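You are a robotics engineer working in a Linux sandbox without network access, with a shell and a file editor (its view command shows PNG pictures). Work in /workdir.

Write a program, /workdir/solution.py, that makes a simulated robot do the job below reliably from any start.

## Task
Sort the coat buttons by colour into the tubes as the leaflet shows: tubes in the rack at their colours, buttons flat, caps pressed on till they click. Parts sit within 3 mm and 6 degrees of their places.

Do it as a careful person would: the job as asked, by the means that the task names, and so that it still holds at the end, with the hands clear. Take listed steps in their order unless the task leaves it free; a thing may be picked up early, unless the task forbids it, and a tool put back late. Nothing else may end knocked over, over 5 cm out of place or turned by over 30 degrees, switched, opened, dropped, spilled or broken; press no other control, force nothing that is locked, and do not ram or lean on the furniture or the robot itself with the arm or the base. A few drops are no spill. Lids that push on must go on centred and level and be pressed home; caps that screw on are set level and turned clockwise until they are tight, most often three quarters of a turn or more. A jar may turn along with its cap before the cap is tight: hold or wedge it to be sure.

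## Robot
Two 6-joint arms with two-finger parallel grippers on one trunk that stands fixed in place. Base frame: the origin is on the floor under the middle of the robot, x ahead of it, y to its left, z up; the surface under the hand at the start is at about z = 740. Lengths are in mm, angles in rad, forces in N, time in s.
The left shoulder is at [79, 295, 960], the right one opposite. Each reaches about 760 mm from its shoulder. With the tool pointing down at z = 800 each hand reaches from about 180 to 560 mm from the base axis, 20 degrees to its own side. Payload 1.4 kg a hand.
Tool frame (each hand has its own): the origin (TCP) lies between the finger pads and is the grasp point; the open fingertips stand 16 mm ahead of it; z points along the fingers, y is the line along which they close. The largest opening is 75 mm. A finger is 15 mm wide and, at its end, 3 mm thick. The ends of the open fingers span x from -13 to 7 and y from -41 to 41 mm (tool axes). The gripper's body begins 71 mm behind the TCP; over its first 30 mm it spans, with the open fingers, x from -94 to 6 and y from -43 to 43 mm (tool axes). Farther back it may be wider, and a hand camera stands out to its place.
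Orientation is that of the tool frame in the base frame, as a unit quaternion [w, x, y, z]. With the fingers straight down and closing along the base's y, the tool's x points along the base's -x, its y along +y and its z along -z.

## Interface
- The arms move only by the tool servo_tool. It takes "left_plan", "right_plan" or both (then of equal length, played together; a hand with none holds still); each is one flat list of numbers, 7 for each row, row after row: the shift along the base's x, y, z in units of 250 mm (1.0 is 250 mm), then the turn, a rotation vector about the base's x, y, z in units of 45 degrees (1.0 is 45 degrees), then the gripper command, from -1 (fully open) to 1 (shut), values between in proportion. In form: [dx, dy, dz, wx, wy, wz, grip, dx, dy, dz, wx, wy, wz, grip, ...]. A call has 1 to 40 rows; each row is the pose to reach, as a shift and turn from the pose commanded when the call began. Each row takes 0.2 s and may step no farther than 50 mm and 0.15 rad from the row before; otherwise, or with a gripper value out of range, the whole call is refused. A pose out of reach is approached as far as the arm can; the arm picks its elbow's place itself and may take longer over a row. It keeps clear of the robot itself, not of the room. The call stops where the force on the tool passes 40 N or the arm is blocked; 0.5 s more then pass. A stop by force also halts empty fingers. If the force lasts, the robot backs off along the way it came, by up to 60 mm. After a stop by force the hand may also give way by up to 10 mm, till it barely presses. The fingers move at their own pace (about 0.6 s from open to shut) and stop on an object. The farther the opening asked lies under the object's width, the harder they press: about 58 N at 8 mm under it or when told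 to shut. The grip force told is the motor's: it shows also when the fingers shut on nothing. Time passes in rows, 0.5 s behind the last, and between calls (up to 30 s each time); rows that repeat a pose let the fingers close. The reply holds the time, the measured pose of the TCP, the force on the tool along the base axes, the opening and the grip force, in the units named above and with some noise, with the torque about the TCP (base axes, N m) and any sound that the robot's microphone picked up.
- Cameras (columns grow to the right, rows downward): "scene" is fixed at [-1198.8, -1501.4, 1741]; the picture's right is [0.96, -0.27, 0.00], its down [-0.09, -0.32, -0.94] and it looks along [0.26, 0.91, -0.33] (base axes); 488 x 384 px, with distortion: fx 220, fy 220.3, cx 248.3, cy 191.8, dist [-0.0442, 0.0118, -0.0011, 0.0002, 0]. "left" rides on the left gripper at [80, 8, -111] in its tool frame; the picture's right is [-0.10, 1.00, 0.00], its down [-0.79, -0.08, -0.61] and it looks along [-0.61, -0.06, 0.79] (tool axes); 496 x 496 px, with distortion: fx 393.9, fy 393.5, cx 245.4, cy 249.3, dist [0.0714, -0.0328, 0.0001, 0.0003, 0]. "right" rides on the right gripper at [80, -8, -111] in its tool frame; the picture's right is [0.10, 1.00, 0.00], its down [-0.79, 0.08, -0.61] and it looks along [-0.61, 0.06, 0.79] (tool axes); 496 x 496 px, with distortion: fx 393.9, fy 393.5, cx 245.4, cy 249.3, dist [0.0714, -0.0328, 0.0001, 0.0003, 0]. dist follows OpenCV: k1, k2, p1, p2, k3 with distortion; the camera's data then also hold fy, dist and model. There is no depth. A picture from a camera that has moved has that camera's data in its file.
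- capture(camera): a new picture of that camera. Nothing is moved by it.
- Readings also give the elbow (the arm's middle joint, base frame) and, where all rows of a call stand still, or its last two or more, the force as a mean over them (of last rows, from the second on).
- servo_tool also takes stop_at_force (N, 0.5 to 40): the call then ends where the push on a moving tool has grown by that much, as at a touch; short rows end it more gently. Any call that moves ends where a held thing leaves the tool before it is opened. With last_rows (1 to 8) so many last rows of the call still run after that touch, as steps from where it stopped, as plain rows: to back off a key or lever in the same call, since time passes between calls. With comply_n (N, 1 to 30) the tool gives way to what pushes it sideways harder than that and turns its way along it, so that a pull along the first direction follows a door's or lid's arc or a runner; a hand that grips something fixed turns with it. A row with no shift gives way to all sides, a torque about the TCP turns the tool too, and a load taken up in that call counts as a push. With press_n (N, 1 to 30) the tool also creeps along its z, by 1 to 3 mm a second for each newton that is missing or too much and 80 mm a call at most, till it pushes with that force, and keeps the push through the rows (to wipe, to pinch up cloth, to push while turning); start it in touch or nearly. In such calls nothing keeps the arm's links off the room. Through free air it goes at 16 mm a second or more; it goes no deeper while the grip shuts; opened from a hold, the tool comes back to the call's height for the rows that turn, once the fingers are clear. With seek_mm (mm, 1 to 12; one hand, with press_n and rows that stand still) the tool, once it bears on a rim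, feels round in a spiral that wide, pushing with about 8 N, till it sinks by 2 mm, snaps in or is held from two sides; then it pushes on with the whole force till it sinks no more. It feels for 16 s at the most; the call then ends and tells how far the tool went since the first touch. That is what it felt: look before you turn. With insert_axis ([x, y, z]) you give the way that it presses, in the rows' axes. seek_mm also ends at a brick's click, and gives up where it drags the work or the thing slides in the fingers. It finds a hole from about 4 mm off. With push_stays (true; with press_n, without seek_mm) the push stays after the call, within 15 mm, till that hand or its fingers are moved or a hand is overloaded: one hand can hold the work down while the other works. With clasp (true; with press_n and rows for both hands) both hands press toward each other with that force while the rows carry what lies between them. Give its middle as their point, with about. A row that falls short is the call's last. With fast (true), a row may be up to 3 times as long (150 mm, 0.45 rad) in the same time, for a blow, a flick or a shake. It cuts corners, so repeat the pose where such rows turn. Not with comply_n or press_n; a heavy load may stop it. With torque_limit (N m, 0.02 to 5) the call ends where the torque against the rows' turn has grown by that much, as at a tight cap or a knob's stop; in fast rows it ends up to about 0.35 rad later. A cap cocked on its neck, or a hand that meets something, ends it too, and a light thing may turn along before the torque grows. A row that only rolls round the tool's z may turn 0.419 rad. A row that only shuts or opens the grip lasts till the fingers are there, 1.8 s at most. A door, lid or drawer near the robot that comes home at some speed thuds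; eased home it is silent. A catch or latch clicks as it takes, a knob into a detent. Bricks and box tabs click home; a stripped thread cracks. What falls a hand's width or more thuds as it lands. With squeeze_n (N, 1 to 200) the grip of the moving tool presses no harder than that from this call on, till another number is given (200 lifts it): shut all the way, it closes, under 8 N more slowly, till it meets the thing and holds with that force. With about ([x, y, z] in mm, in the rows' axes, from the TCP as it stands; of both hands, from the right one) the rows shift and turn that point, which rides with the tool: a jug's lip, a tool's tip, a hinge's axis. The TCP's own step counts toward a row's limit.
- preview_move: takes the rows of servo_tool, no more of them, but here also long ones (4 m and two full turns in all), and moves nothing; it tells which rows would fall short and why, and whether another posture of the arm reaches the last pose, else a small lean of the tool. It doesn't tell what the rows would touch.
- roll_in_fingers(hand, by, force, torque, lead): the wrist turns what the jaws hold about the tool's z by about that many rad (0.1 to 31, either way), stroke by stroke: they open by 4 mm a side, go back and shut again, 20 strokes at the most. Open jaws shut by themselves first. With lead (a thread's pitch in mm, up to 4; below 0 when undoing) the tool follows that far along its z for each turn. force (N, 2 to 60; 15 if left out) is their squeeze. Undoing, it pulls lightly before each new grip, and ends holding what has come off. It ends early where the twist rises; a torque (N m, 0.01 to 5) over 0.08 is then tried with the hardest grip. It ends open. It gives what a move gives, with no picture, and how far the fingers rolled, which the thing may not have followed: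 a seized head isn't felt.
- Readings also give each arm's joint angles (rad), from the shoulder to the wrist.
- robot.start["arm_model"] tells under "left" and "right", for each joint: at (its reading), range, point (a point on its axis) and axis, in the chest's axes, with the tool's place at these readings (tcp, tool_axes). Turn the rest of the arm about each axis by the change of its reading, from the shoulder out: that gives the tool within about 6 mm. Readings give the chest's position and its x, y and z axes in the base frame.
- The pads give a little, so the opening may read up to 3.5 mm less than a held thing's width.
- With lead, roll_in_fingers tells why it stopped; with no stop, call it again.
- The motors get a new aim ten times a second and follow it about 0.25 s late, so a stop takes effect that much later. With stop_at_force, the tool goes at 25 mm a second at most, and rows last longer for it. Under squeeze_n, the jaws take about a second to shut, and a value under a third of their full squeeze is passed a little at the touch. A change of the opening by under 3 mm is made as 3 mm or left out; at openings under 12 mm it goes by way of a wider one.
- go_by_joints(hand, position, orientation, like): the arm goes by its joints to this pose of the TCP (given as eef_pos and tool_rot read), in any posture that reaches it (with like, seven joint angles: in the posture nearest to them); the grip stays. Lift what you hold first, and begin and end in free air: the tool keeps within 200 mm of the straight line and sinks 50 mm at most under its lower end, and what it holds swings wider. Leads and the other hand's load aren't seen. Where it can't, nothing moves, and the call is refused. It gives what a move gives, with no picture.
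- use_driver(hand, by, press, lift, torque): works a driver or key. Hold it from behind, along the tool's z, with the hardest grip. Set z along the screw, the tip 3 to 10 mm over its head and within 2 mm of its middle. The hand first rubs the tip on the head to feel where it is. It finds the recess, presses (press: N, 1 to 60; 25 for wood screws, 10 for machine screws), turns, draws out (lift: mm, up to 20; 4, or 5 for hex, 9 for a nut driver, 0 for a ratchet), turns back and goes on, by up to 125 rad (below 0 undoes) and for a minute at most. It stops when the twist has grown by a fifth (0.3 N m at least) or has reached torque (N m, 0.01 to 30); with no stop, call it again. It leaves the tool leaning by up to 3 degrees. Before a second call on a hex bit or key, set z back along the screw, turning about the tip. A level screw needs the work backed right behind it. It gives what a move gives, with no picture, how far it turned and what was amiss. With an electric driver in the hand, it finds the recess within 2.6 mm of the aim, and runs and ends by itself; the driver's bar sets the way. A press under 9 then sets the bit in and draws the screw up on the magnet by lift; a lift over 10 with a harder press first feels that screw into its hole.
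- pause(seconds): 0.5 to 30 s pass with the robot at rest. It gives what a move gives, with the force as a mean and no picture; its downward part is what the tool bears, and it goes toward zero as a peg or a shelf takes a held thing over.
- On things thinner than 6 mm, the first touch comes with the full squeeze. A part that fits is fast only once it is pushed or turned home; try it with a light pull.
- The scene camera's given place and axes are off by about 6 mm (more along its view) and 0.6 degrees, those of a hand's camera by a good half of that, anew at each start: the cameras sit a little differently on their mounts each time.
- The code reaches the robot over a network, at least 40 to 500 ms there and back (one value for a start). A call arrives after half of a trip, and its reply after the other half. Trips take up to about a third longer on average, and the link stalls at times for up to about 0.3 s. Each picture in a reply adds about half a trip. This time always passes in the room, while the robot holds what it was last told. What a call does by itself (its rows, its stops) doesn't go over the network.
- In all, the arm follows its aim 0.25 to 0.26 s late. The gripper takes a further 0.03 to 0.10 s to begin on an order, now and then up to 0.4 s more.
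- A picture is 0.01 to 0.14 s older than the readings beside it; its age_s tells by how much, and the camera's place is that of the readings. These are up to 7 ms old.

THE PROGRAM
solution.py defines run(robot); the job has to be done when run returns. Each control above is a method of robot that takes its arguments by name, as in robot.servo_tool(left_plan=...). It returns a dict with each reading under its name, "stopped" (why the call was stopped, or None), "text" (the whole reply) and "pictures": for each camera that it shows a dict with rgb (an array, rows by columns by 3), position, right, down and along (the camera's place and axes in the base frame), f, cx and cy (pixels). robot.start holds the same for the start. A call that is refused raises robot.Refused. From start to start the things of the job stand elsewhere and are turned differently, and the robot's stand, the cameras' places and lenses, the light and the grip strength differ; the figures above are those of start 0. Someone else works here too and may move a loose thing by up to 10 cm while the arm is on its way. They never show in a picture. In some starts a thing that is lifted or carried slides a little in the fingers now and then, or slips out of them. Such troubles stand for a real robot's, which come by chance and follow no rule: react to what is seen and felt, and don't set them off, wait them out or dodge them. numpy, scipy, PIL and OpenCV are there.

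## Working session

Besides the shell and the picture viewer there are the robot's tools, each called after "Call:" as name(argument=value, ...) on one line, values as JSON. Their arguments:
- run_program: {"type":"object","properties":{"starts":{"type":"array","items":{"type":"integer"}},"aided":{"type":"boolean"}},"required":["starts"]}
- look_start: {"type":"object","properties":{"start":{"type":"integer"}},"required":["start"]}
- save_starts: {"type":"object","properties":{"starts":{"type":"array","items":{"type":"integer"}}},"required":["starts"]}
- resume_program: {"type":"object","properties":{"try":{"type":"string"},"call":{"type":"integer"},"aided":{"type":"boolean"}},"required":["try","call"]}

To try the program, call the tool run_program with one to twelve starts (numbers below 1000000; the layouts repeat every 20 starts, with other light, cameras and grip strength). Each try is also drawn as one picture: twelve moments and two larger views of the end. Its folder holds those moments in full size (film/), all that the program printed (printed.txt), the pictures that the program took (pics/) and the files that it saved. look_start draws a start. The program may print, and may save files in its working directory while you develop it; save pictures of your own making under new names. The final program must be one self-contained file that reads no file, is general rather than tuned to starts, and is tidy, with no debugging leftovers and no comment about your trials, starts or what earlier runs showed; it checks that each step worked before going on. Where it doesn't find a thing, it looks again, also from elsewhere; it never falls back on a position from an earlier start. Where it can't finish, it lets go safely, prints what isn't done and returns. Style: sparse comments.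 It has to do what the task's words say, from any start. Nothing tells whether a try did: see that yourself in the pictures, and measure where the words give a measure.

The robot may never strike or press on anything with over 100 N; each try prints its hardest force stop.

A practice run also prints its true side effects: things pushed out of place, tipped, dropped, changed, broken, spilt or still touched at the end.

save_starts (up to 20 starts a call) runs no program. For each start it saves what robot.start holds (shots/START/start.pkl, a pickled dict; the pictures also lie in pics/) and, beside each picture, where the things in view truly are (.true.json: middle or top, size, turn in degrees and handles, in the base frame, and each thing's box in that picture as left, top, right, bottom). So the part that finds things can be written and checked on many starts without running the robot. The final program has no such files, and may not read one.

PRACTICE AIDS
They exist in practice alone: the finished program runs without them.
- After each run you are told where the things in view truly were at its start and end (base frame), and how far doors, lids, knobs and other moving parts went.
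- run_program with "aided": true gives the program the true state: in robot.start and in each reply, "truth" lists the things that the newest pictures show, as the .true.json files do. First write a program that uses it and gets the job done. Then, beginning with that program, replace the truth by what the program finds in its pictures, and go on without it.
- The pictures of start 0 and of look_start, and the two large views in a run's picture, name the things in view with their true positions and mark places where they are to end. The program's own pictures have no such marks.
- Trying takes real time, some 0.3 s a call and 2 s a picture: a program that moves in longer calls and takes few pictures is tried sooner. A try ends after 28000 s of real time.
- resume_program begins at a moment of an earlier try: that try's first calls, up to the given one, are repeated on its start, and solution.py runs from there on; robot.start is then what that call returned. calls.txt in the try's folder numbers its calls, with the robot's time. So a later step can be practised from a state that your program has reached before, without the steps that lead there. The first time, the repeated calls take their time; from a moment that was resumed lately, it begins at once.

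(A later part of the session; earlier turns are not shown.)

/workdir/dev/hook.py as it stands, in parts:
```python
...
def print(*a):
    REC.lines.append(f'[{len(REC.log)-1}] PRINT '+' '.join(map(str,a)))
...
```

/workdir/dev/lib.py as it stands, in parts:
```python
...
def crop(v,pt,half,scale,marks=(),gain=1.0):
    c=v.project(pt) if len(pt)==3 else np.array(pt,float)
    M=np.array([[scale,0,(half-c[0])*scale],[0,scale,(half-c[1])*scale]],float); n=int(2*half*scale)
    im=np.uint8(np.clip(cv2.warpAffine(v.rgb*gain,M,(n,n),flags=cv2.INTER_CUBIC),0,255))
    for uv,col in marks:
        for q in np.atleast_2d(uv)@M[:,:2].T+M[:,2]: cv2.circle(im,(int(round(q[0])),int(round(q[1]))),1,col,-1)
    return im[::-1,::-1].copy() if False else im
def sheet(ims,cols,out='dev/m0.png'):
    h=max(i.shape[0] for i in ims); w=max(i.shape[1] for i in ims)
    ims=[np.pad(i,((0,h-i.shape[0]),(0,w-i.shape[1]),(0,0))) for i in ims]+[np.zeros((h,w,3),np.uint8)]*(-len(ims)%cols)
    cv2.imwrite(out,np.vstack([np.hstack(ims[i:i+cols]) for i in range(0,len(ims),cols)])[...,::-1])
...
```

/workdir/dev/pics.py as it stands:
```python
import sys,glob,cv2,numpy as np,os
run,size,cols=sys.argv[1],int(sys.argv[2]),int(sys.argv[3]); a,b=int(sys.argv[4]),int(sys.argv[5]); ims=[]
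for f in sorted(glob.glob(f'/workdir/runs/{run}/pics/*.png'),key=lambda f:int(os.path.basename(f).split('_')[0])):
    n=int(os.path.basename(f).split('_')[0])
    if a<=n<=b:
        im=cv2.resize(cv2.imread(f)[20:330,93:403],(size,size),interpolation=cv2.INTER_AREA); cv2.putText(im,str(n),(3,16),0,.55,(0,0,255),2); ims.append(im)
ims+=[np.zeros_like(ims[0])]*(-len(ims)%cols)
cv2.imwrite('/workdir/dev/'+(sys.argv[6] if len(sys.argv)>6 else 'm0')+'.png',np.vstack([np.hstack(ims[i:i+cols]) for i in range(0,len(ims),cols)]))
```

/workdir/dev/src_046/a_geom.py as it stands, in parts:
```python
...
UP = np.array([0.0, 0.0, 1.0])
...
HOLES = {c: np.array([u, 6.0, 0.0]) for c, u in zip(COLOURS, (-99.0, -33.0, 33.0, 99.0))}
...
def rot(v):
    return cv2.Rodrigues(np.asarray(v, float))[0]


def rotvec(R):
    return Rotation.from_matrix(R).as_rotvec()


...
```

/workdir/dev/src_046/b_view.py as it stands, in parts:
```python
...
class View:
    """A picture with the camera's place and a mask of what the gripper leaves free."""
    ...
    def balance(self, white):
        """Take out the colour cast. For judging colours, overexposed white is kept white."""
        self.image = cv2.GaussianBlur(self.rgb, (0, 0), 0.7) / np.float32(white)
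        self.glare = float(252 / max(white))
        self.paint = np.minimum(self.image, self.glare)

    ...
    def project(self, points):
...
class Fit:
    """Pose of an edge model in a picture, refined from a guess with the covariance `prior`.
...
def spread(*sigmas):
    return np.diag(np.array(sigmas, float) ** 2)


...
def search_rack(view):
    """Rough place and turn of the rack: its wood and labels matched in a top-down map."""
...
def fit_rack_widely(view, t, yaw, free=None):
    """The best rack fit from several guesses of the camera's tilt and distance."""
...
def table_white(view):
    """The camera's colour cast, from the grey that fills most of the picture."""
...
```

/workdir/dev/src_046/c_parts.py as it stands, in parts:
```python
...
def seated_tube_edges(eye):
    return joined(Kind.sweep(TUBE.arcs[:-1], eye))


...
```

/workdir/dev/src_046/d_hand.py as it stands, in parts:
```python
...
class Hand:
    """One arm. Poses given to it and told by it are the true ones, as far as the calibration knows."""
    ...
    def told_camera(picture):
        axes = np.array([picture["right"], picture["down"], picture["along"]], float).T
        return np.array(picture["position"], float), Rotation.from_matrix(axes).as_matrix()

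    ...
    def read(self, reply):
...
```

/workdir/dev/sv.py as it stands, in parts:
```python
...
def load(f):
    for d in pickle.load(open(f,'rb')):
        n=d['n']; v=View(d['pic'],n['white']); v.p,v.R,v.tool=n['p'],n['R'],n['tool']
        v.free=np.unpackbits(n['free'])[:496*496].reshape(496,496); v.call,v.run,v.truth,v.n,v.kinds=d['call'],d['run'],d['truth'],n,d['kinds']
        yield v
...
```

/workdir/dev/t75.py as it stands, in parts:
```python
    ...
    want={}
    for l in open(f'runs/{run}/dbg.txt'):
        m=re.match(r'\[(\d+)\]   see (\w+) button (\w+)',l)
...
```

```bash
cd /workdir && grep capture runs/047_start519/calls.txt | awk '{print $1}' | head -75 | tr '\n' ' '; echo; ls runs/047_start519/pics/*.png | xargs -n1 basename | sort -n | head -80 | tr '\n' ' '; echo; head -8 runs/047_start519/calls.txt; sed -n 135,178p runs/047_start519/calls.txt | cut -c1-100 | paste - - -; echo; grep capture runs/047_start514/calls.txt | awk '{print $1}' | head -75 | tr '\n' ' '; echo; ls runs/047_start514/pics/*.png | xargs -n1 basename | sort -n | head -80 | tr '\n' ' '; sed -n 125,172p runs/047_start514/calls.txt | cut -c1-100 | paste - - -
```

```text
3 5 7 9 11 13 15 17 19 21 23 25 27 30 34 36 38 40 42 44 46 48 50 52 55 58 60 62 64 67 72 75 85 89 102 105 110 116 119 128 133 141 145 150 153 164 168 179 182 185 188 190 192 194 196 198 201 203 205 207 209 211 213 217 219 221 223 225 227 229 231 233 235 237 239 
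000_left.png 000_right.png 000_scene.png 003_left.png 006_left.png 008_left.png 010_left.png 013_left.png 015_left.png 017_left.png 020_left.png 022_left.png 025_left.png 027_left.png 030_left.png 032_left.png 036_left.png 041_right.png 043_right.png 046_right.png 048_right.png 050_right.png 053_right.png 055_right.png 057_right.png 060_right.png 063_right.png 066_right.png 070_right.png 072_right.png 075_right.png 077_right.png 081_right.png 087_right.png 091_right.png 103_right.png 107_right.png 122_right.png 125_right.png 131_right.png 137_right.png 141_right.png 151_right.png 157_right.png 165_right.png 170_right.png 175_right.png 178_right.png 191_right.png 195_right.png 207_right.png 210_right.png 213_right.png 217_right.png 219_right.png 221_right.png 223_right.png 226_right.png 228_right.png 231_right.png 233_right.png 236_right.png 238_right.png 240_right.png 242_right.png 245_right.png 249_left.png 251_left.png 254_left.png 256_left.png 258_left.png 260_left.png 262_left.png 265_left.png 267_left.png 269_left.png 271_left.png 273_left.png 277_right.png 279_right.png 
1 2.8 s servo_tool
2 4.8 s servo_tool
3 4.8 s capture
4 6.5 s servo_tool
5 6.6 s capture
6 8.3 s servo_tool
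7 8.3 s capture
8 10.2 s servo_tool
135 153.0 s servo_tool	136 153.8 s servo_tool	137 154.6 s servo_tool
138 155.3 s servo_tool	139 156.1 s servo_tool	140 156.8 s servo_tool
141 156.9 s capture	142 158.3 s servo_tool	143 159.5 s servo_tool
144 160.2 s go_by_joints	145 160.3 s capture	146 160.8 s preview_move
147 160.8 s preview_move	148 163.6 s servo_tool	149 164.6 s servo_tool
150 164.6 s capture	151 166.2 s servo_tool	152 167.2 s servo_tool
153 167.2 s capture	154 168.8 s servo_tool	155 169.6 s servo_tool
156 170.6 s servo_tool	157 171.3 s servo_tool	158 172.5 s servo_tool
159 175.2 s servo_tool	160 176.8 s servo_tool	161 176.8 s preview_move
162 179.2 s servo_tool	163 180.2 s servo_tool	164 180.2 s capture
165 181.7 s servo_tool	166 182.7 s servo_tool	167 183.5 s servo_tool
168 183.5 s capture	169 184.5 s servo_tool	170 185.2 s servo_tool
171 186.0 s servo_tool	172 186.8 s servo_tool	173 187.5 s servo_tool
174 188.3 s servo_tool	175 189.0 s servo_tool	176 189.8 s servo_tool
177 190.6 s servo_tool	178 191.5 s servo_tool	

3 5 7 9 11 13 15 17 19 22 26 28 30 32 34 36 38 40 42 44 47 50 52 54 57 59 61 63 65 70 73 83 87 98 101 115 121 124 152 155 166 176 180 182 184 186 188 190 192 194 196 198 200 202 205 207 209 211 213 215 217 219 221 223 225 227 230 232 234 236 238 241 243 245 247 
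000_left.png 000_right.png 000_scene.png 003_left.png 006_left.png 008_left.png 010_left.png 013_left.png 015_left.png 018_left.png 020_left.png 023_left.png 026_left.png 031_right.png 033_right.png 036_right.png 038_right.png 040_right.png 043_right.png 045_right.png 047_right.png 050_right.png 052_right.png 056_right.png 060_right.png 062_right.png 065_right.png 068_right.png 071_right.png 073_right.png 076_right.png 078_right.png 084_right.png 088_right.png 100_right.png 104_right.png 116_right.png 120_right.png 136_right.png 143_right.png 146_right.png 177_left.png 180_left.png 193_left.png 204_right.png 208_right.png 210_right.png 212_right.png 215_right.png 217_right.png 219_right.png 221_right.png 224_right.png 226_right.png 228_right.png 230_right.png 232_right.png 236_left.png 238_left.png 240_left.png 242_left.png 244_left.png 247_left.png 249_left.png 251_left.png 253_left.png 255_left.png 258_left.png 260_left.png 263_right.png 265_right.png 267_right.png 270_right.png 272_right.png 275_right.png 277_right.png 279_right.png 281_right.png 283_right.png 286_right.png 125 154.9 s servo_tool	126 155.6 s servo_tool	127 156.4 s servo_tool
128 157.6 s servo_tool	129 160.3 s servo_tool	130 161.9 s servo_tool
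131 162.0 s preview_move	132 164.5 s servo_tool	133 165.9 s servo_tool
134 166.9 s servo_tool	135 167.6 s servo_tool	136 168.4 s servo_tool
137 169.2 s servo_tool	138 169.9 s servo_tool	139 170.7 s servo_tool
140 171.5 s servo_tool	141 172.2 s servo_tool	142 173.0 s servo_tool
143 173.8 s servo_tool	144 174.8 s servo_tool	145 175.9 s servo_tool
146 177.1 s servo_tool	147 182.2 s servo_tool	148 182.2 s preview_move
149 182.3 s preview_move	150 187.3 s servo_tool	151 188.2 s servo_tool
152 188.3 s capture	153 189.8 s servo_tool	154 190.6 s servo_tool
155 190.6 s capture	156 192.3 s servo_tool	157 193.1 s servo_tool
158 193.9 s servo_tool	159 195.1 s servo_tool	160 198.0 s servo_tool
161 199.6 s servo_tool	162 200.3 s go_by_joints	163 200.4 s preview_move
164 202.0 s servo_tool	165 203.0 s servo_tool	166 203.0 s capture
167 204.7 s servo_tool	168 205.9 s servo_tool	169 208.6 s servo_tool
170 209.3 s go_by_joints	171 212.9 s servo_tool	172 212.9 s preview_move
```

```bash
cd /workdir && python3 dev/pics.py 047_start519 480 3 191 217 m0 && python3 dev/pics.py 047_start514 400 3 177 208 m1
```

```text
(no output)
```

View /workdir/dev/m0.png

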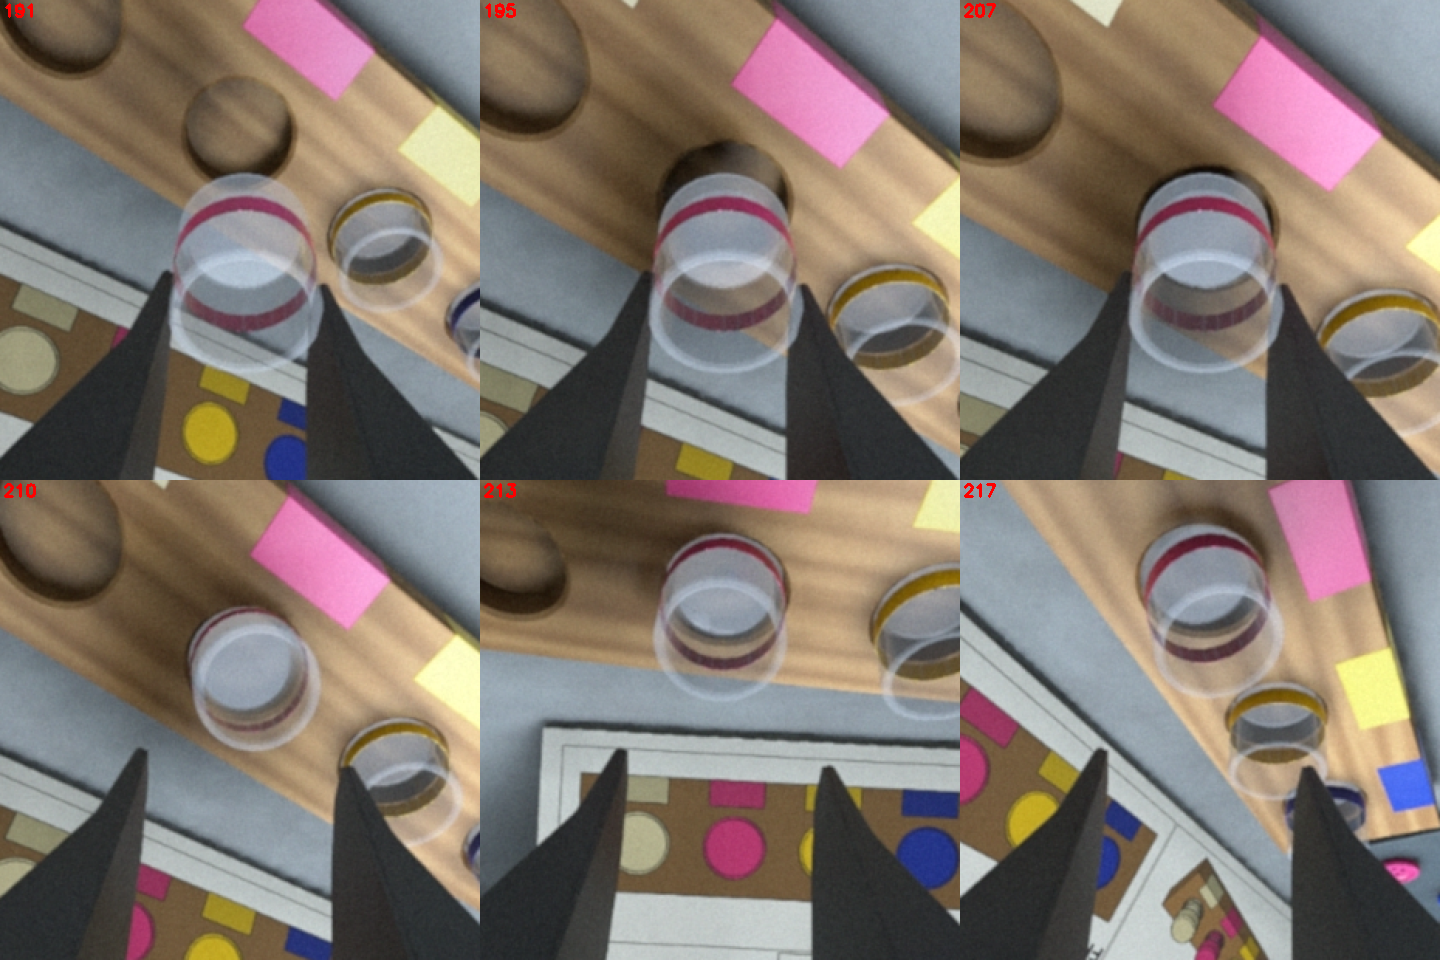

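View /workdir/dev/m1.png

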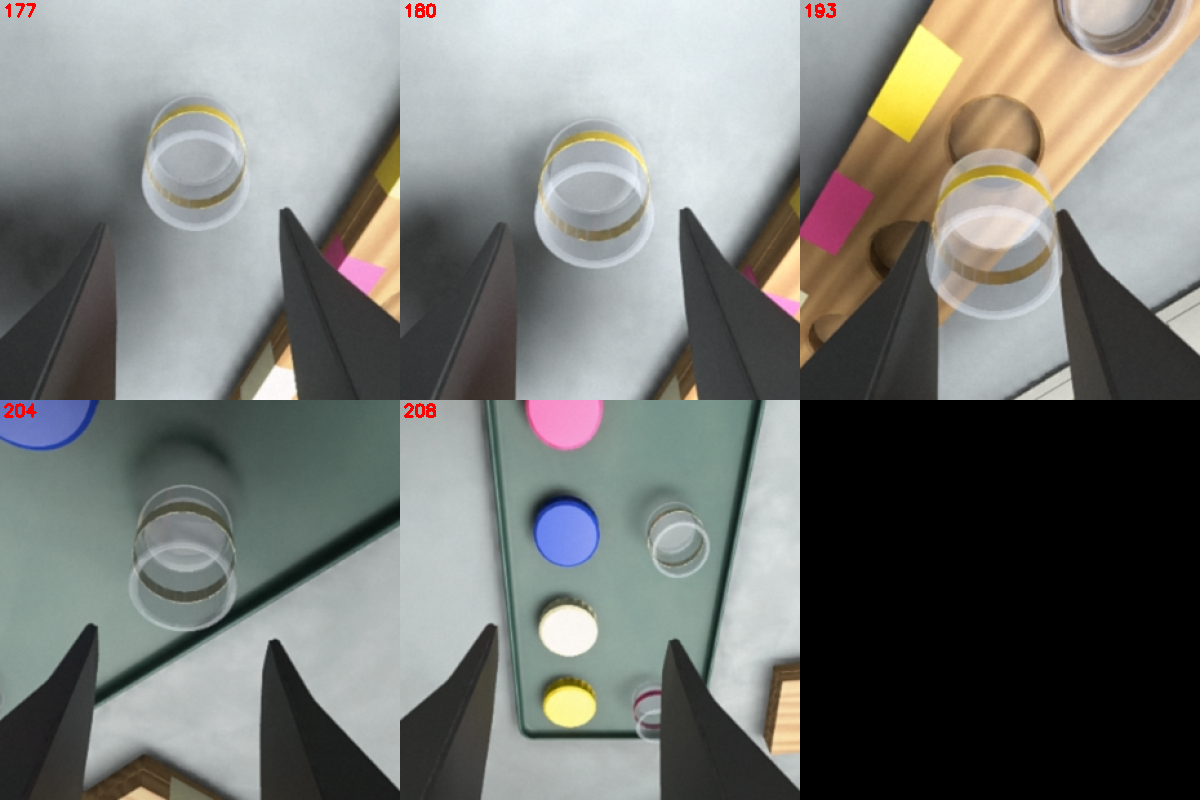

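```bash
cd /workdir && ls runs | wc -l; grep -H -i -E "slipped|turned on its edge|does not stand|fallen over|did not click|does not sit|not in its tube" runs/*/printed.txt | sed 's#runs/##; s#/printed.txt##' | awk -F: '{k=$1":"$3; c[k]++} END{for(k in c) print k, c[k]}' | sort | tail -70; grep -n "slip" -A6 dev/hook.py | head -40; ls dev
```

```text
139
046_start505: the pink button slipped out of the fingers 1
047_start510: the yellow button is not in its tube 1
047_start510: the yellow button slipped out of the fingers 1
047_start512: the yellow button slipped out of the fingers 1
047_start514: the yellow tube slipped out of the fingers 1
047_start519: the pink tube does not stand in its hole 1
30:    elif what=='slip': out(f"SLIP at {kw['hand'].pose()[0]}")
31-    elif what=='truth':
32-        out('  TRUTH '+'; '.join(f"{t['name'].split()[-1]} {' '.join(str(int(c)) for c in t['centre'])} t{t['tilt']}" for t in (REC.truth or []) if norm(np.array(t['centre'])[:2]-kw['near'][:2])<32 and 'rack' not in t['name']))
33-    else:
34-        REC.note(tag=what,**kw)
35-        if what=='rack' and (kw['share']<.85 or norm(kw['dt'])>2.5): out(f"  rack n {kw['count']} share {kw['share']:.2f} dt {kw['dt']} dr {kw['dr']}")
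36-_run=run; _print=print
aimerr.py
aimerr2.py
b1.py
b_stir.py
base.py
bundle.py
calls.py
cam.py
cands.pkl
counts.py
drops.pkl
drops.py
drops2.py
e1.py
e10.py
e11.py
e2.py
e3.py
e4.py
e5.py
e6.py
e7.py
e8.py
e9.py
ends.py
final.py
final_046.py
final_try.py
fits.pkl
flips.py
fr.py
fr2.py
grips.py
held.pkl
hook.py
jl.pkl
jl.py
jl2.py
kin.py
lay.py
lay2.py
lib.py
light.py
m0.png
m1.png
m2.png
mk.sh
mkheld.py
mkleads.py
mkres.py
mont.py
notin.py
p0.png
pics.py
plan.py
plot.py
reach.py
rows.pkl
rows0.pkl
rows1.pkl
show.py
slides.py
src_018
src_020
src_022
src_025
src_028
src_029
src_032
src_042
src_043
src_046
stall.py
sub.py
sum.py
sv
sv.py
t1.py
t10.py
t11.py
t12.py
t13.py
t14.py
t15.py
t16.py
t17.py
t18.py
t19.py
t2.py
t20.py
t21.py
t22.py
t23.py
t24.py
t25.py
t26.py
t27.py
t28.py
t29.py
t3.py
t30.py
t31.py
t31b.py
t32.py
t33.py
t34.py
t35.py
t36.py
t37.py
t38.py
t39.py
t4.py
t40.py
t41.py
t42.py
t43.py
t44.py
t45.py
t46.npy
t46.py
t47.pkl
t47.py
t48.py
t49.py
t5.py
t50.py
t51.py
t52.py
t53.py
t54.py
t55.py
t56.py
t57.py
t58.py
t6.py
t60.py
t61.py
t62.py
t63.py
t64.py
t7.py
t70.py
t71.py
t72.py
t73.py
t74.py
t75.py
t8.py
t9.py
tab.py
tr.py
trk.py
tubes.pkl
visits.py
widths.py
x_res.py
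```

```bash
cd /workdir && cat dev/mk.sh dev/lib.py dev/final.py dev/sub.py; cat dev/hook.py 2>/dev/null | head -150
```

```text
#!/bin/bash
cd /workdir; cat src/a_geom.py src/b_view.py src/c_*.py src/d_hand.py src/e_job.py "$@" dev/hook.py > solution.py; python3 -m py_compile solution.py; date
import pickle,glob,sys,os
os.chdir('/workdir')
exec(''.join(open(f).read() for f in ['src/a_geom.py','src/b_view.py']+sorted(glob.glob('src/c_*.py'))+['src/d_hand.py','src/e_job.py']))
dbg=lambda *a,**k:None
np.set_printoptions(suppress=True,precision=2,linewidth=200)
def views(run,calls=None):
    log,notes=pickle.load(open(f'runs/{run}/log.pkl','rb')); out=[]
    have=[n['call'] for n in notes if 'free' in n]; want=calls and {max([h for h in have if h<=c] or [0]) for c in calls}
    for n in notes:
        if 'free' not in n or (want and n['call'] not in want): continue
        o=log[n['call']][2]; v=View(o['pictures'][n['hand']],n['white']); v.p,v.R,v.tool,v.free=n['p'],n['R'],n['tool'],n['free']
        v.free=v.free if v.free.ndim==2 else np.unpackbits(v.free)[:496*496].reshape(496,496); v.call=n['call']; v.n=n; v.truth=o.get('truth'); v.tag=n['tag']; v.run=run; out.append(v)
    return out
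def crop(v,pt,half,scale,marks=(),gain=1.0):
    c=v.project(pt) if len(pt)==3 else np.array(pt,float)
    M=np.array([[scale,0,(half-c[0])*scale],[0,scale,(half-c[1])*scale]],float); n=int(2*half*scale)
    im=np.uint8(np.clip(cv2.warpAffine(v.rgb*gain,M,(n,n),flags=cv2.INTER_CUBIC),0,255))
    for uv,col in marks:
        for q in np.atleast_2d(uv)@M[:,:2].T+M[:,2]: cv2.circle(im,(int(round(q[0])),int(round(q[1]))),1,col,-1)
    return im[::-1,::-1].copy() if False else im
def sheet(ims,cols,out='dev/m0.png'):
    h=max(i.shape[0] for i in ims); w=max(i.shape[1] for i in ims)
    ims=[np.pad(i,((0,h-i.shape[0]),(0,w-i.shape[1]),(0,0))) for i in ims]+[np.zeros((h,w,3),np.uint8)]*(-len(ims)%cols)
    cv2.imwrite(out,np.vstack([np.hstack(ims[i:i+cols]) for i in range(0,len(ims),cols)])[...,::-1])
def plots(groups,W=1500,H=230,out='dev/m0.png'):
    ims=[]
    for g in groups:
        im=np.full((H,W,3),255,np.uint8); lo,hi=min(np.min(a) for a in g),max(np.max(a) for a in g)
        for a,c in zip(g,[(255,0,0),(0,0,255),(0,150,0),(0,0,0)]):
            P=np.c_[np.linspace(40,W-5,len(a)),H-8-(np.array(a)-lo)/(hi-lo+1e-9)*(H-16)].astype(np.int32); cv2.polylines(im,[P],False,c,1,cv2.LINE_AA)
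            for q in P: cv2.circle(im,tuple(map(int,q)),2,c,-1)
        cv2.putText(im,'%.0f'%hi,(0,14),0,.45,(0,0,0)); cv2.putText(im,'%.0f'%lo,(0,H-4),0,.45,(0,0,0)); ims.append(im)
    sheet(ims,1,out)
import re,ast,sys,collections
src='\n'.join(open(f'/workdir/src/{f}.py').read().strip('\n')+'\n\n' for f in ('a_geom','b_view','c_parts','d_hand','e_job'))
src='\n'.join(l for l in src.split('\n') if not l.rstrip().endswith('#dbg')).rstrip('\n')+'\n'
src=re.sub(r'\n{4,}','\n\n\n',src)
assert 'dbg' not in src and 'REC.' not in src
tree=ast.parse(src)
words=collections.Counter(re.findall(r'\w+',src))
names=set()
for n in ast.walk(tree):
    if isinstance(n,(ast.FunctionDef,ast.ClassDef)): names.add(n.name)
    if isinstance(n,ast.Name) and isinstance(n.ctx,ast.Store): names.add(n.id)
loads={n.attr for n in ast.walk(tree) if isinstance(n,ast.Attribute) and isinstance(n.ctx,ast.Load)}
print('once:',[n for n in names if words[n]==1])
print('attrs never read:',{n.attr for n in ast.walk(tree) if isinstance(n,ast.Attribute) and isinstance(n.ctx,ast.Store)}-loads)
for f in ast.walk(tree):
    if isinstance(f,ast.FunctionDef):
        st={n.id for n in ast.walk(f) if isinstance(n,ast.Name) and isinstance(n.ctx,ast.Store)}|{a.arg for a in f.args.args}
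        ld={n.id for n in ast.walk(f) if isinstance(n,ast.Name) and isinstance(n.ctx,ast.Load)}
        if st-ld-{'_','self'}: print('unused in',f.name,st-ld-{'_','self'})
print('lines',src.count('\n'),'long',[i+1 for i,l in enumerate(src.split('\n')) if len(l)>120])
open(sys.argv[1] if len(sys.argv)>1 else '/workdir/solution.py','w').write(src)
def sub(f,a,b):
    f='/workdir/src/'+f; s=open(f).read(); assert s.count(a)==1,(s.count(a),a); open(f,'w').write(s.replace(a,b))


import pickle as _pickle, os as _os
class _Rec:
    def __init__(s,robot):
        s._r=robot; s.start=robot.start; s.Refused=robot.Refused; s.log=[('start',{},robot.start)]; s.notes=[]; s.truth=robot.start.get('truth'); s.t=0; s.lines=[]; s.pics=0
    def __getattr__(s,name):
        f=getattr(s._r,name)
        def g(**kw):
            o=f(**kw); s.log.append((name,kw,o)); s.truth=o.get('truth',s.truth); s.t=o.get('t',s.t)
            if o.get('stopped'): s.lines.append(f'[{len(s.log)-1}] STOP {o["stopped"]}')
            for l in o['text'].split('\n'):
                if l.startswith('heard'): s.lines.append(f'[{len(s.log)-1}] HEARD {l}')
            return o
        return g
    def note(s,**kw): kw['call']=len(s.log)-1; s.notes.append(kw)
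    def save(s):
        _pickle.dump((s.log,s.notes),open('log.pkl','wb')); open('dbg.txt','w').write('\n'.join(s.lines)+'\n')
def dbg(what,**kw):
    out=lambda t:REC.lines.append(f'[{len(REC.log)-1}] {t}')
    if what=='print': out(kw['text'])
    elif what=='view':
        h,v=kw['hand'],kw['view']
        REC.note(tag='view',p=v.p,R=v.R,tool=v.tool,hand=h.name,w=h.width,white=h.white,free=np.packbits(v.free),rack=h.calibration.rack(),q=v.q,play=v.play,
                 held=h.held and (h.held.kind.name,h.held.colour,h.held.t.copy(),h.held.R.copy()))
    elif what=='path':
        P=np.array(kw['path']); REC.note(tag='path',**kw)
        if kw['name']=='sink': out('    sink '+' '.join(f'{r[2]:.1f}' for r in P)+f' | xy {P[-1,:2]} worst {np.abs(P[P[:,2]<1][:,:2]).max(0,initial=0)} N {P[-1,3]:.1f}')
        elif len(P)>9 or P[:,1].min()<-4 or P[:,2].max()>4.5: out(f'    down n {len(P)} low {P[:,1].min():.1f} end {P[-1]} maxN {P[:,2].max():.1f}')
    elif what=='slip': out(f"SLIP at {kw['hand'].pose()[0]}")
    elif what=='truth':
        out('  TRUTH '+'; '.join(f"{t['name'].split()[-1]} {' '.join(str(int(c)) for c in t['centre'])} t{t['tilt']}" for t in (REC.truth or []) if norm(np.array(t['centre'])[:2]-kw['near'][:2])<32 and 'rack' not in t['name']))
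    else:
        REC.note(tag=what,**kw)
        if what=='rack' and (kw['share']<.85 or norm(kw['dt'])>2.5): out(f"  rack n {kw['count']} share {kw['share']:.2f} dt {kw['dt']} dr {kw['dr']}")
_run=run; _print=print
def print(*a):
    REC.lines.append(f'[{len(REC.log)-1}] PRINT '+' '.join(map(str,a)))
def run(robot):
    global REC
    REC=_Rec(robot); np.set_printoptions(suppress=True,precision=1,linewidth=200,floatmode='fixed')
    try: _run(REC)
    finally: REC.save()
```

```bash
cd /workdir && grep -H -E "SLIP|does not stand|fallen over|did not click|does not sit|not in its tube|does not go" runs/*/dbg.txt | sed 's#runs/##; s#/dbg.txt##' | cut -c1-140 | awk -F: '{c[$1]++; if (c[$1]<=4) print}' | tail -70; echo; grep -h "  check" runs/0[34]*/dbg.txt | sed 's/.*check//' | awk '{print $NF, $0}' | sort -n | head -12; grep -h "  check" runs/0[34]*/dbg.txt | wc -l; du -sh runs; df -h /workdir | tail -1
```

```text
018_start10:[141] PRINT TROUBLE the blue tube does not go into its place
018_start10:[718] PRINT TROUBLE the pink tube does not go into its place
018_start10:[2110] PRINT TROUBLE the cream cap does not sit level on its tube
018_start10:[2115] PRINT TROUBLE the cream cap does not sit level on its tube
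021_start10:[516] SLIP at [561.2 385.9 809.1]
023_start10:[720] PRINT Trouble: the yellow button does not go into its place
023_start3:[848] PRINT Trouble: the yellow button does not go into its place
023_start3:[1132] PRINT Trouble: the pink button does not go into its place
023_start6:[1115] PRINT Trouble: the cream cap does not sit level on its tube
025_start20:[895] PRINT Trouble: the cream button does not go into its place
025_start25:[872] PRINT Trouble: the blue cap does not go into its place
025_start25:[1076] PRINT Trouble: the yellow cap does not go into its place
025_start25:[1242] PRINT Trouble: the yellow cap does not go into its place
025_start25:[1399] PRINT Trouble: the yellow cap does not go into its place
025_start33:[84] SLIP at [ 312.3 -268.7  869.8]
027_start23:[371] SLIP at [350.7 196.0 791.1]
028_start34:[825] SLIP at [282.7 254.9 795.6]
028_start38:[406] SLIP at [548.5 -20.9 810.4]
028_start38:[1012] SLIP at [ 445.7 -101.1  811.0]
028_start38:[1123] SLIP at [525.3 104.6 798.5]
028_start38:[1886] PRINT Trouble: the yellow cap does not go into its place
029_start28:[276] PRINT Trouble: the yellow tube had fallen over
031_start23:[185] PRINT Trouble: the blue tube had fallen over
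031_start23:[387] PRINT Trouble: the yellow tube had fallen over
031_start28:[270] PRINT Trouble: the yellow tube had fallen over
032_start23:[319] PRINT Trouble: the blue tube had fallen over
032_start23:[514] PRINT Trouble: the yellow tube had fallen over
032_start23:[702] PRINT Trouble: the pink tube had fallen over
032_start28:[262] PRINT Trouble: the yellow tube had fallen over
032_start28:[817] PRINT Trouble: the cream tube had fallen over
033_start33:[701] SLIP at [405.6 170.6 849.6]
033_start38:[671] PRINT Trouble: the blue button does not go into its place
033_start45:[697] SLIP at [457.9 -84.4 797.7]
034_start57:[491] SLIP at [419.5 384.4 847.7]
043_start100:[163] SLIP at [469.3 -53.5 882.2]
043_start100:[822] SLIP at [520.4 -15.4 806.9]
043_start126:[809] SLIP at [ 420.4 -107.9  805.1]
043_start126:[814] PRINT Trouble: the pink button is not in its tube
044_start126:[43] SLIP at [199.2 454.3 983.3]
045_start126:[49] SLIP at [199.0 454.3 983.7]

0.66  [-0.2 -0.2  0.0] tilt [-0.3  0.3] share 0.66
0.69  [-0.4 -0.4 -0.1] tilt [-0.2  0.1] share 0.69
0.70  [ 0.4 -0.2 -0.1] tilt [ 0.1 -0.1] share 0.70
0.70  [-0.2 -0.3 -0.0] tilt [0.2 0.2] share 0.70
0.73  [ 0.3 -0.5 -0.0] tilt [-0.0  0.4] share 0.73
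0.74  [-0.0 -0.1 -0.1] tilt [0.2 0.0] share 0.74
0.75  [ 0.0  0.0 -0.1] tilt [ 0.2 -0.3] share 0.75
0.75  [ 0.3 -0.1  0.0] tilt [-0.0  0.3] share 0.75
0.75  [ 0.4 -0.4  0.1] tilt [-0.1  0.4] share 0.75
0.76  [0.4 0.2 0.0] tilt [ 0.0 -0.1] share 0.76
0.77  [-0.1 -0.4  0.0] tilt [ 0.2 -0.0] share 0.77
0.77  [-0.4 -0.1 -0.0] tilt [-0.1 -0.1] share 0.77
136
20G	runs
/dev/vda        252G   23G   59G  28% /
```

```bash
cd /workdir && python3 - <<'E'
import glob,re
import numpy as np
rows=[]
for f in sorted(glob.glob('runs/0[34]*/dbg.txt')):
    L=open(f).read().split('\n')
    for i,l in enumerate(L):
        if '  check' in l:
            aim=[x for x in L[max(0,i-8):i] if 'aim off' in x][-1:]
            sink=[x for x in L[max(0,i-8):i] if 'sink' in x][-1:]
            if aim and sink:
                v=[float(a) for a in re.findall(r'-?\d+\.\d',aim[0].split('off')[1])]
                s=sink[0].split('sink')[1]
                h=[float(a) for a in s.split('|')[0].split()]
                rows.append(v+[h[-1],float(s.split('N')[-1])])
                if v[2]>-6 : print(f[5:18],aim[0],'|',s[-100:])
r=np.array(rows); print(len(r)); np.set_printoptions(suppress=True,precision=1)
print(np.percentile(r,[0,2,10,50,90,98,100],axis=0))
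E
cat runs/047_start519/pics/210_right.json | head -c 900
```

```text
034_start40/d [193]   aim off [ 1.3  0.0 -5.8] |  7.4 3.5 2.9 2.8 3.6 -0.2 -4.0 -5.9 -5.9 -7.2 | xy [0.0 0.5] worst [2.3 0.8] N 1.1
136
[[ -0.8  -1.5 -12.6 -12.5  -0.6]
 [ -0.5  -1.  -11.4 -10.9   0.2]
 [ -0.4  -0.5 -10.1  -9.9   0.9]
 [  0.   -0.1  -8.5  -8.3   2.2]
 [  0.8   0.3  -7.1  -7.2   2.8]
 [  1.3   0.6  -6.5  -7.    3.3]
 [  2.4   0.9  -5.8  -4.    3.8]]
{"position": [386.2, -152.0, 946.5], "right": [-0.4976, 0.8673, 0.0184], "down": [0.6547, 0.3615, 0.6638], "along": [0.569, 0.3423, -0.7477], "f": 393.9, "cx": 245.4, "cy": 249.3, "fy": 393.5, "dist": [0.0714, -0.0328, 0.0001, 0.0003, 0], "model": "radial", "age_s": 0.019}
```

```bash
cd /workdir && cat >> dev/lib.py <<'E'
import json
def picview(run,n):
    f=glob.glob(f'runs/{run}/pics/{n:03d}_*.png')[0]; d=json.load(open(f[:-4]+'.json')); d['rgb']=cv2.imread(f)[...,::-1]
    v=View(d,np.ones(3)); v.p,v.R=Hand.told_camera(d); v.balance(table_white(v)); return v
E
cat > dev/t80.py <<'E'
exec(open('/workdir/dev/lib.py').read())
ims=[]
for n in (195,207,210,213,217):
    v=picview('047_start519',n)
    v.free[330:]=0
    s,t,yaw=search_rack(v); f=fit_rack_widely(v,t,yaw)
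    hole=f.t+f.R@HOLES['pink']-f.R[:,2]*12
    print(n,round(s,2),round(f.share,2),hole)
    g=Fit(v,seated_tube_edges,hole,f.R,spread(0.7, 0.7, 0.4, 0.015, 0.015, 0.001),start=2.5); print('   tight',round(g.share,2),g.x[:3]@f.R,np.degrees(g.x[3:]@f.R))
    best=None
    for z in (0,3,6,9,12,20):
        g=Fit(v,seated_tube_edges,hole+f.R[:,2]*z,f.R,spread(1.5,1.5,3,0.08,0.08,0.001),start=5,faint=.55); print('   wide',z,round(g.share,2),(g.t-hole)@f.R,np.degrees(g.x[3:]@f.R))
        if best is None or g.share>best.share: best=g
    P=seated_tube_edges((v.p-best.t)@best.R)[0]@best.R.T+best.t
    ims.append(crop(v,hole+UP*20,75,3,[(v.project(P),(0,255,0))]))
sheet(ims,3)
E
python3 dev/t80.py
```

```text
195 0.44 0.76 [ 462.74 -101.97  748.22]
   tight 0.28 [-0.24  0.68  0.17] [-0.54 -0.18 -0.02]
   wide 0 0.4 [-0.55  0.3   0.5 ] [-1.87 -0.03 -0.06]
   wide 3 0.33 [-0.42  0.42  5.36] [1.43 1.   0.05]
   wide 6 0.49 [-0.43  0.82  4.32] [-1.54 -0.89 -0.05]
   wide 9 0.4 [-0.01  0.53  8.79] [1.22 0.59 0.04]
   wide 12 0.38 [-0.53  1.08 10.52] [-1.73 -1.03 -0.06]
   wide 20 0.48 [ 0.15  0.55 18.6 ] [-0.58 -1.48 -0.02]
207 0.41 0.76 [ 462.91 -102.06  748.78]
   tight 0.29 [ 0.44  0.36 -0.02] [-0.05  0.05 -0.  ]
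   wide 0 0.35 [ 0.22  1.15 -1.65] [-0.16 -0.21 -0.01]
   wide 3 0.47 [0.66 0.76 4.71] [-0.52 -1.44 -0.02]
   wide 6 0.47 [0.83 0.48 5.15] [-0.73 -1.48 -0.03]
   wide 9 0.93 [-0.36  1.88 10.12] [ 1.01 -0.02  0.03]
   wide 12 0.93 [-0.35  1.88 10.13] [ 1.01 -0.02  0.03]
   wide 20 0.29 [ 0.17  0.15 19.8 ] [-0.06  0.86  0.  ]
210 0.53 0.79 [ 462.02 -100.85  749.43]
   tight 0.24 [-0.15 -0.13  0.01] [ 0.11 -0.09  0.  ]
   wide 0 0.42 [-0.77  0.12  1.39] [2.88 0.44 0.1 ]
   wide 3 0.45 [-0.26 -0.24  2.29] [ 3.06 -0.54  0.1 ]
   wide 6 0.41 [ 0.24 -1.08  4.72] [4.27 1.71 0.15]
   wide 9 0.44 [ 0.51 -1.26  4.51] [ 3.38 -0.75  0.11]
   wide 12 0.31 [-0.43 -0.93 11.72] [1.97 1.29 0.07]
   wide 20 0.2 [ 0.5  -1.13 17.93] [1.62 1.45 0.06]
213 0.43 0.84 [466.22 -99.47 751.46]
   tight 0.47 [ 0.2  -0.59 -0.15] [0.21 0.18 0.01]
   wide 0 0.47 [ 0.09 -0.97  0.32] [0.83 0.85 0.03]
   wide 3 0.44 [-0.18 -0.6   4.66] [2.26 1.32 0.08]
   wide 6 0.44 [-0.21 -0.8   4.91] [2.31 1.37 0.09]
   wide 9 0.28 [ 0.26 -0.39  8.24] [-0.4  -0.14 -0.01]
   wide 12 0.34 [ 0.05 -0.15 14.34] [-0.9   0.12 -0.03]
   wide 20 0.29 [-0.28 -0.43 18.  ] [-1.25 -0.21 -0.05]
217 0.41 0.81 [463.01 -98.74 751.9 ]
   tight 0.2 [ 0.12 -0.08 -0.02] [-0.    0.15  0.  ]
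   wide 0 0.33 [-0.76 -1.19  1.44] [2.35 0.62 0.07]
   wide 3 0.42 [-0.48  0.26  3.  ] [ 2.37 -1.05  0.07]
   wide 6 0.36 [ 0.26 -0.    4.08] [-0.45 -2.44 -0.02]
   wide 9 0.28 [ 0.08 -0.03  7.87] [ 1.36 -0.13  0.04]
   wide 12 0.2 [-0.02  0.14 11.64] [ 1.6  -1.12  0.05]
   wide 20 0.21 [-0.54 -0.18 19.25] [-0.95 -0.23 -0.03]
```

View /workdir/dev/m0.png

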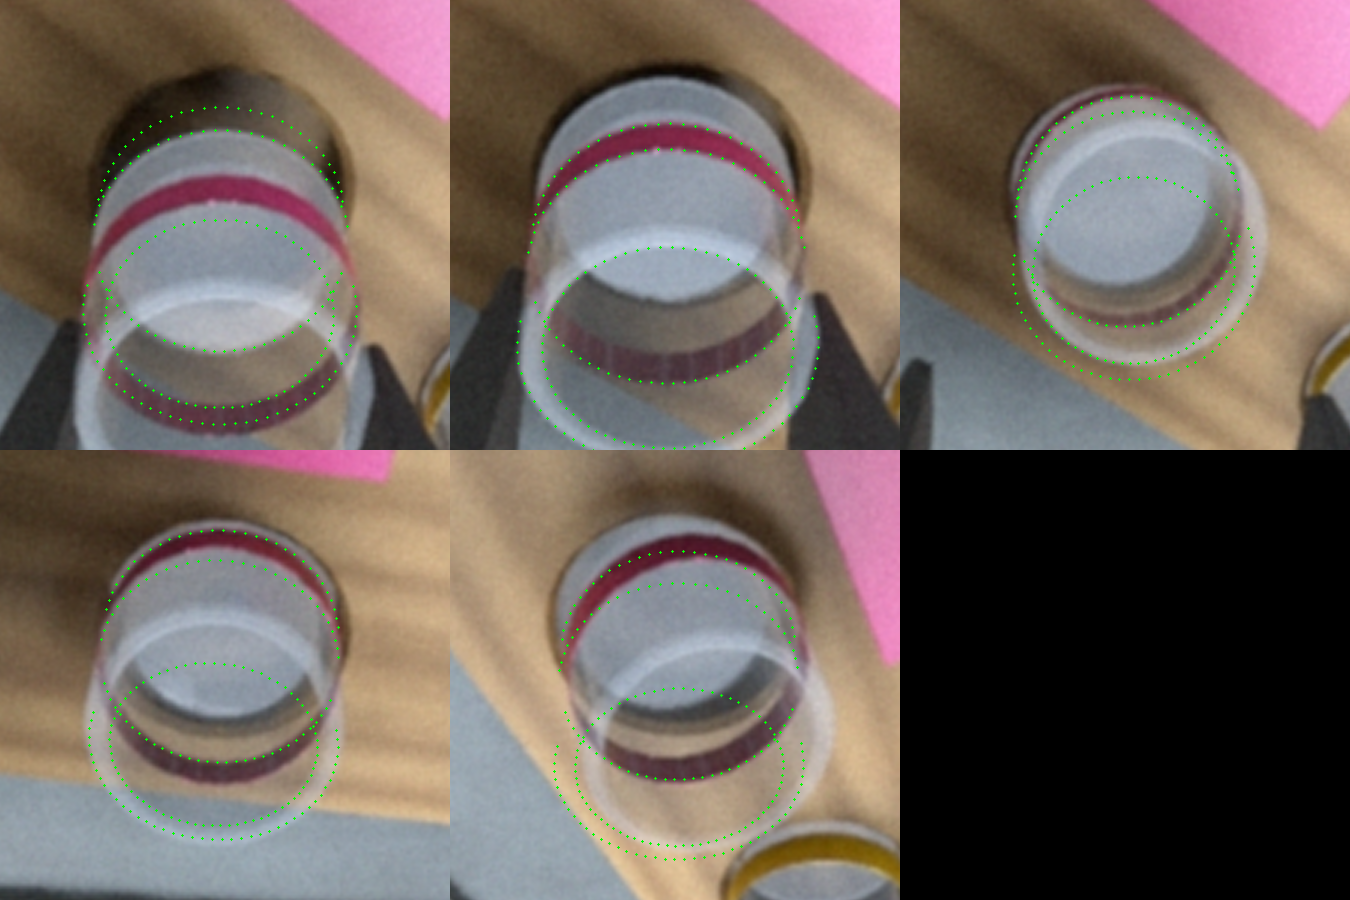

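```bash
cd /workdir && cat > dev/t80.py <<'E'
exec(open('/workdir/dev/lib.py').read())
import time
ims=[]
for n in (210,213,217):
    v=picview('047_start519',n)
    v.free[330:]=0
    s,t,yaw=search_rack(v); f=fit_rack_widely(v,t,yaw)
    hole=f.t+f.R@HOLES['pink']-f.R[:,2]*12
    t0=time.time(); fits=[]
    for lean in (0.12,0.26):
      for a in np.arange(8)*np.pi/4:
        R=rot(f.R@[lean*np.cos(a),lean*np.sin(a),0])@f.R
        mouth=hole+f.R[:,2]*12
        g=Fit(v,seated_tube_edges,mouth-R[:,2]*(12-18*lean),R,spread(1.5,1.5,3,0.08,0.08,0.001),start=5,faint=.55); fits.append(g)
    fits.sort(key=lambda g:-g.count); print(n,time.time()-t0)
    for g in fits[:5]: print('   ',round(g.share,2),(g.t-hole)@f.R,np.degrees(rotvec(f.R.T@g.R)))
    best=fits[0]
    P=seated_tube_edges((v.p-best.t)@best.R)[0]@best.R.T+best.t
    ims.append(crop(v,hole+UP*20,75,3,[(v.project(P),(0,255,0))]))
sheet(ims,3)
E
python3 dev/t80.py
```

```text
210 0.17424440383911133
    0.82 [0.06 1.55 4.86] [14.04  1.94 -0.27]
    0.81 [-0.07  1.42  4.62] [13.68  1.99  0.11]
    0.53 [-2.13  0.87  4.81] [11.88 10.34  0.19]
    0.49 [2.2  1.1  3.67] [10.18 -9.32 -0.09]
    0.46 [ 1.03 -0.3   2.81] [ 3.73 -4.99 -0.09]
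213 0.2323906421661377
    0.92 [-0.12  1.5   4.55] [13.99  1.87  0.86]
    0.91 [-0.02  1.55  4.47] [13.97  1.79  0.16]
    0.91 [-0.04  1.58  4.54] [14.11  1.86 -0.27]
    0.91 [0.08 1.46 4.51] [13.89  1.68 -0.32]
    0.52 [2.2  1.4  4.17] [12.49 -6.72 -0.46]
217 0.18563222885131836
    0.89 [-0.    1.47  4.35] [13.54  2.14  0.08]
    0.89 [0.05 1.54 4.42] [13.69  2.19 -0.32]
    0.89 [-0.09  1.48  4.33] [13.56  2.16  1.14]
    0.49 [1.69 1.49 5.31] [11.92 -8.87 -0.24]
    0.47 [-1.51  0.09  3.24] [6.15 4.53 0.11]
```

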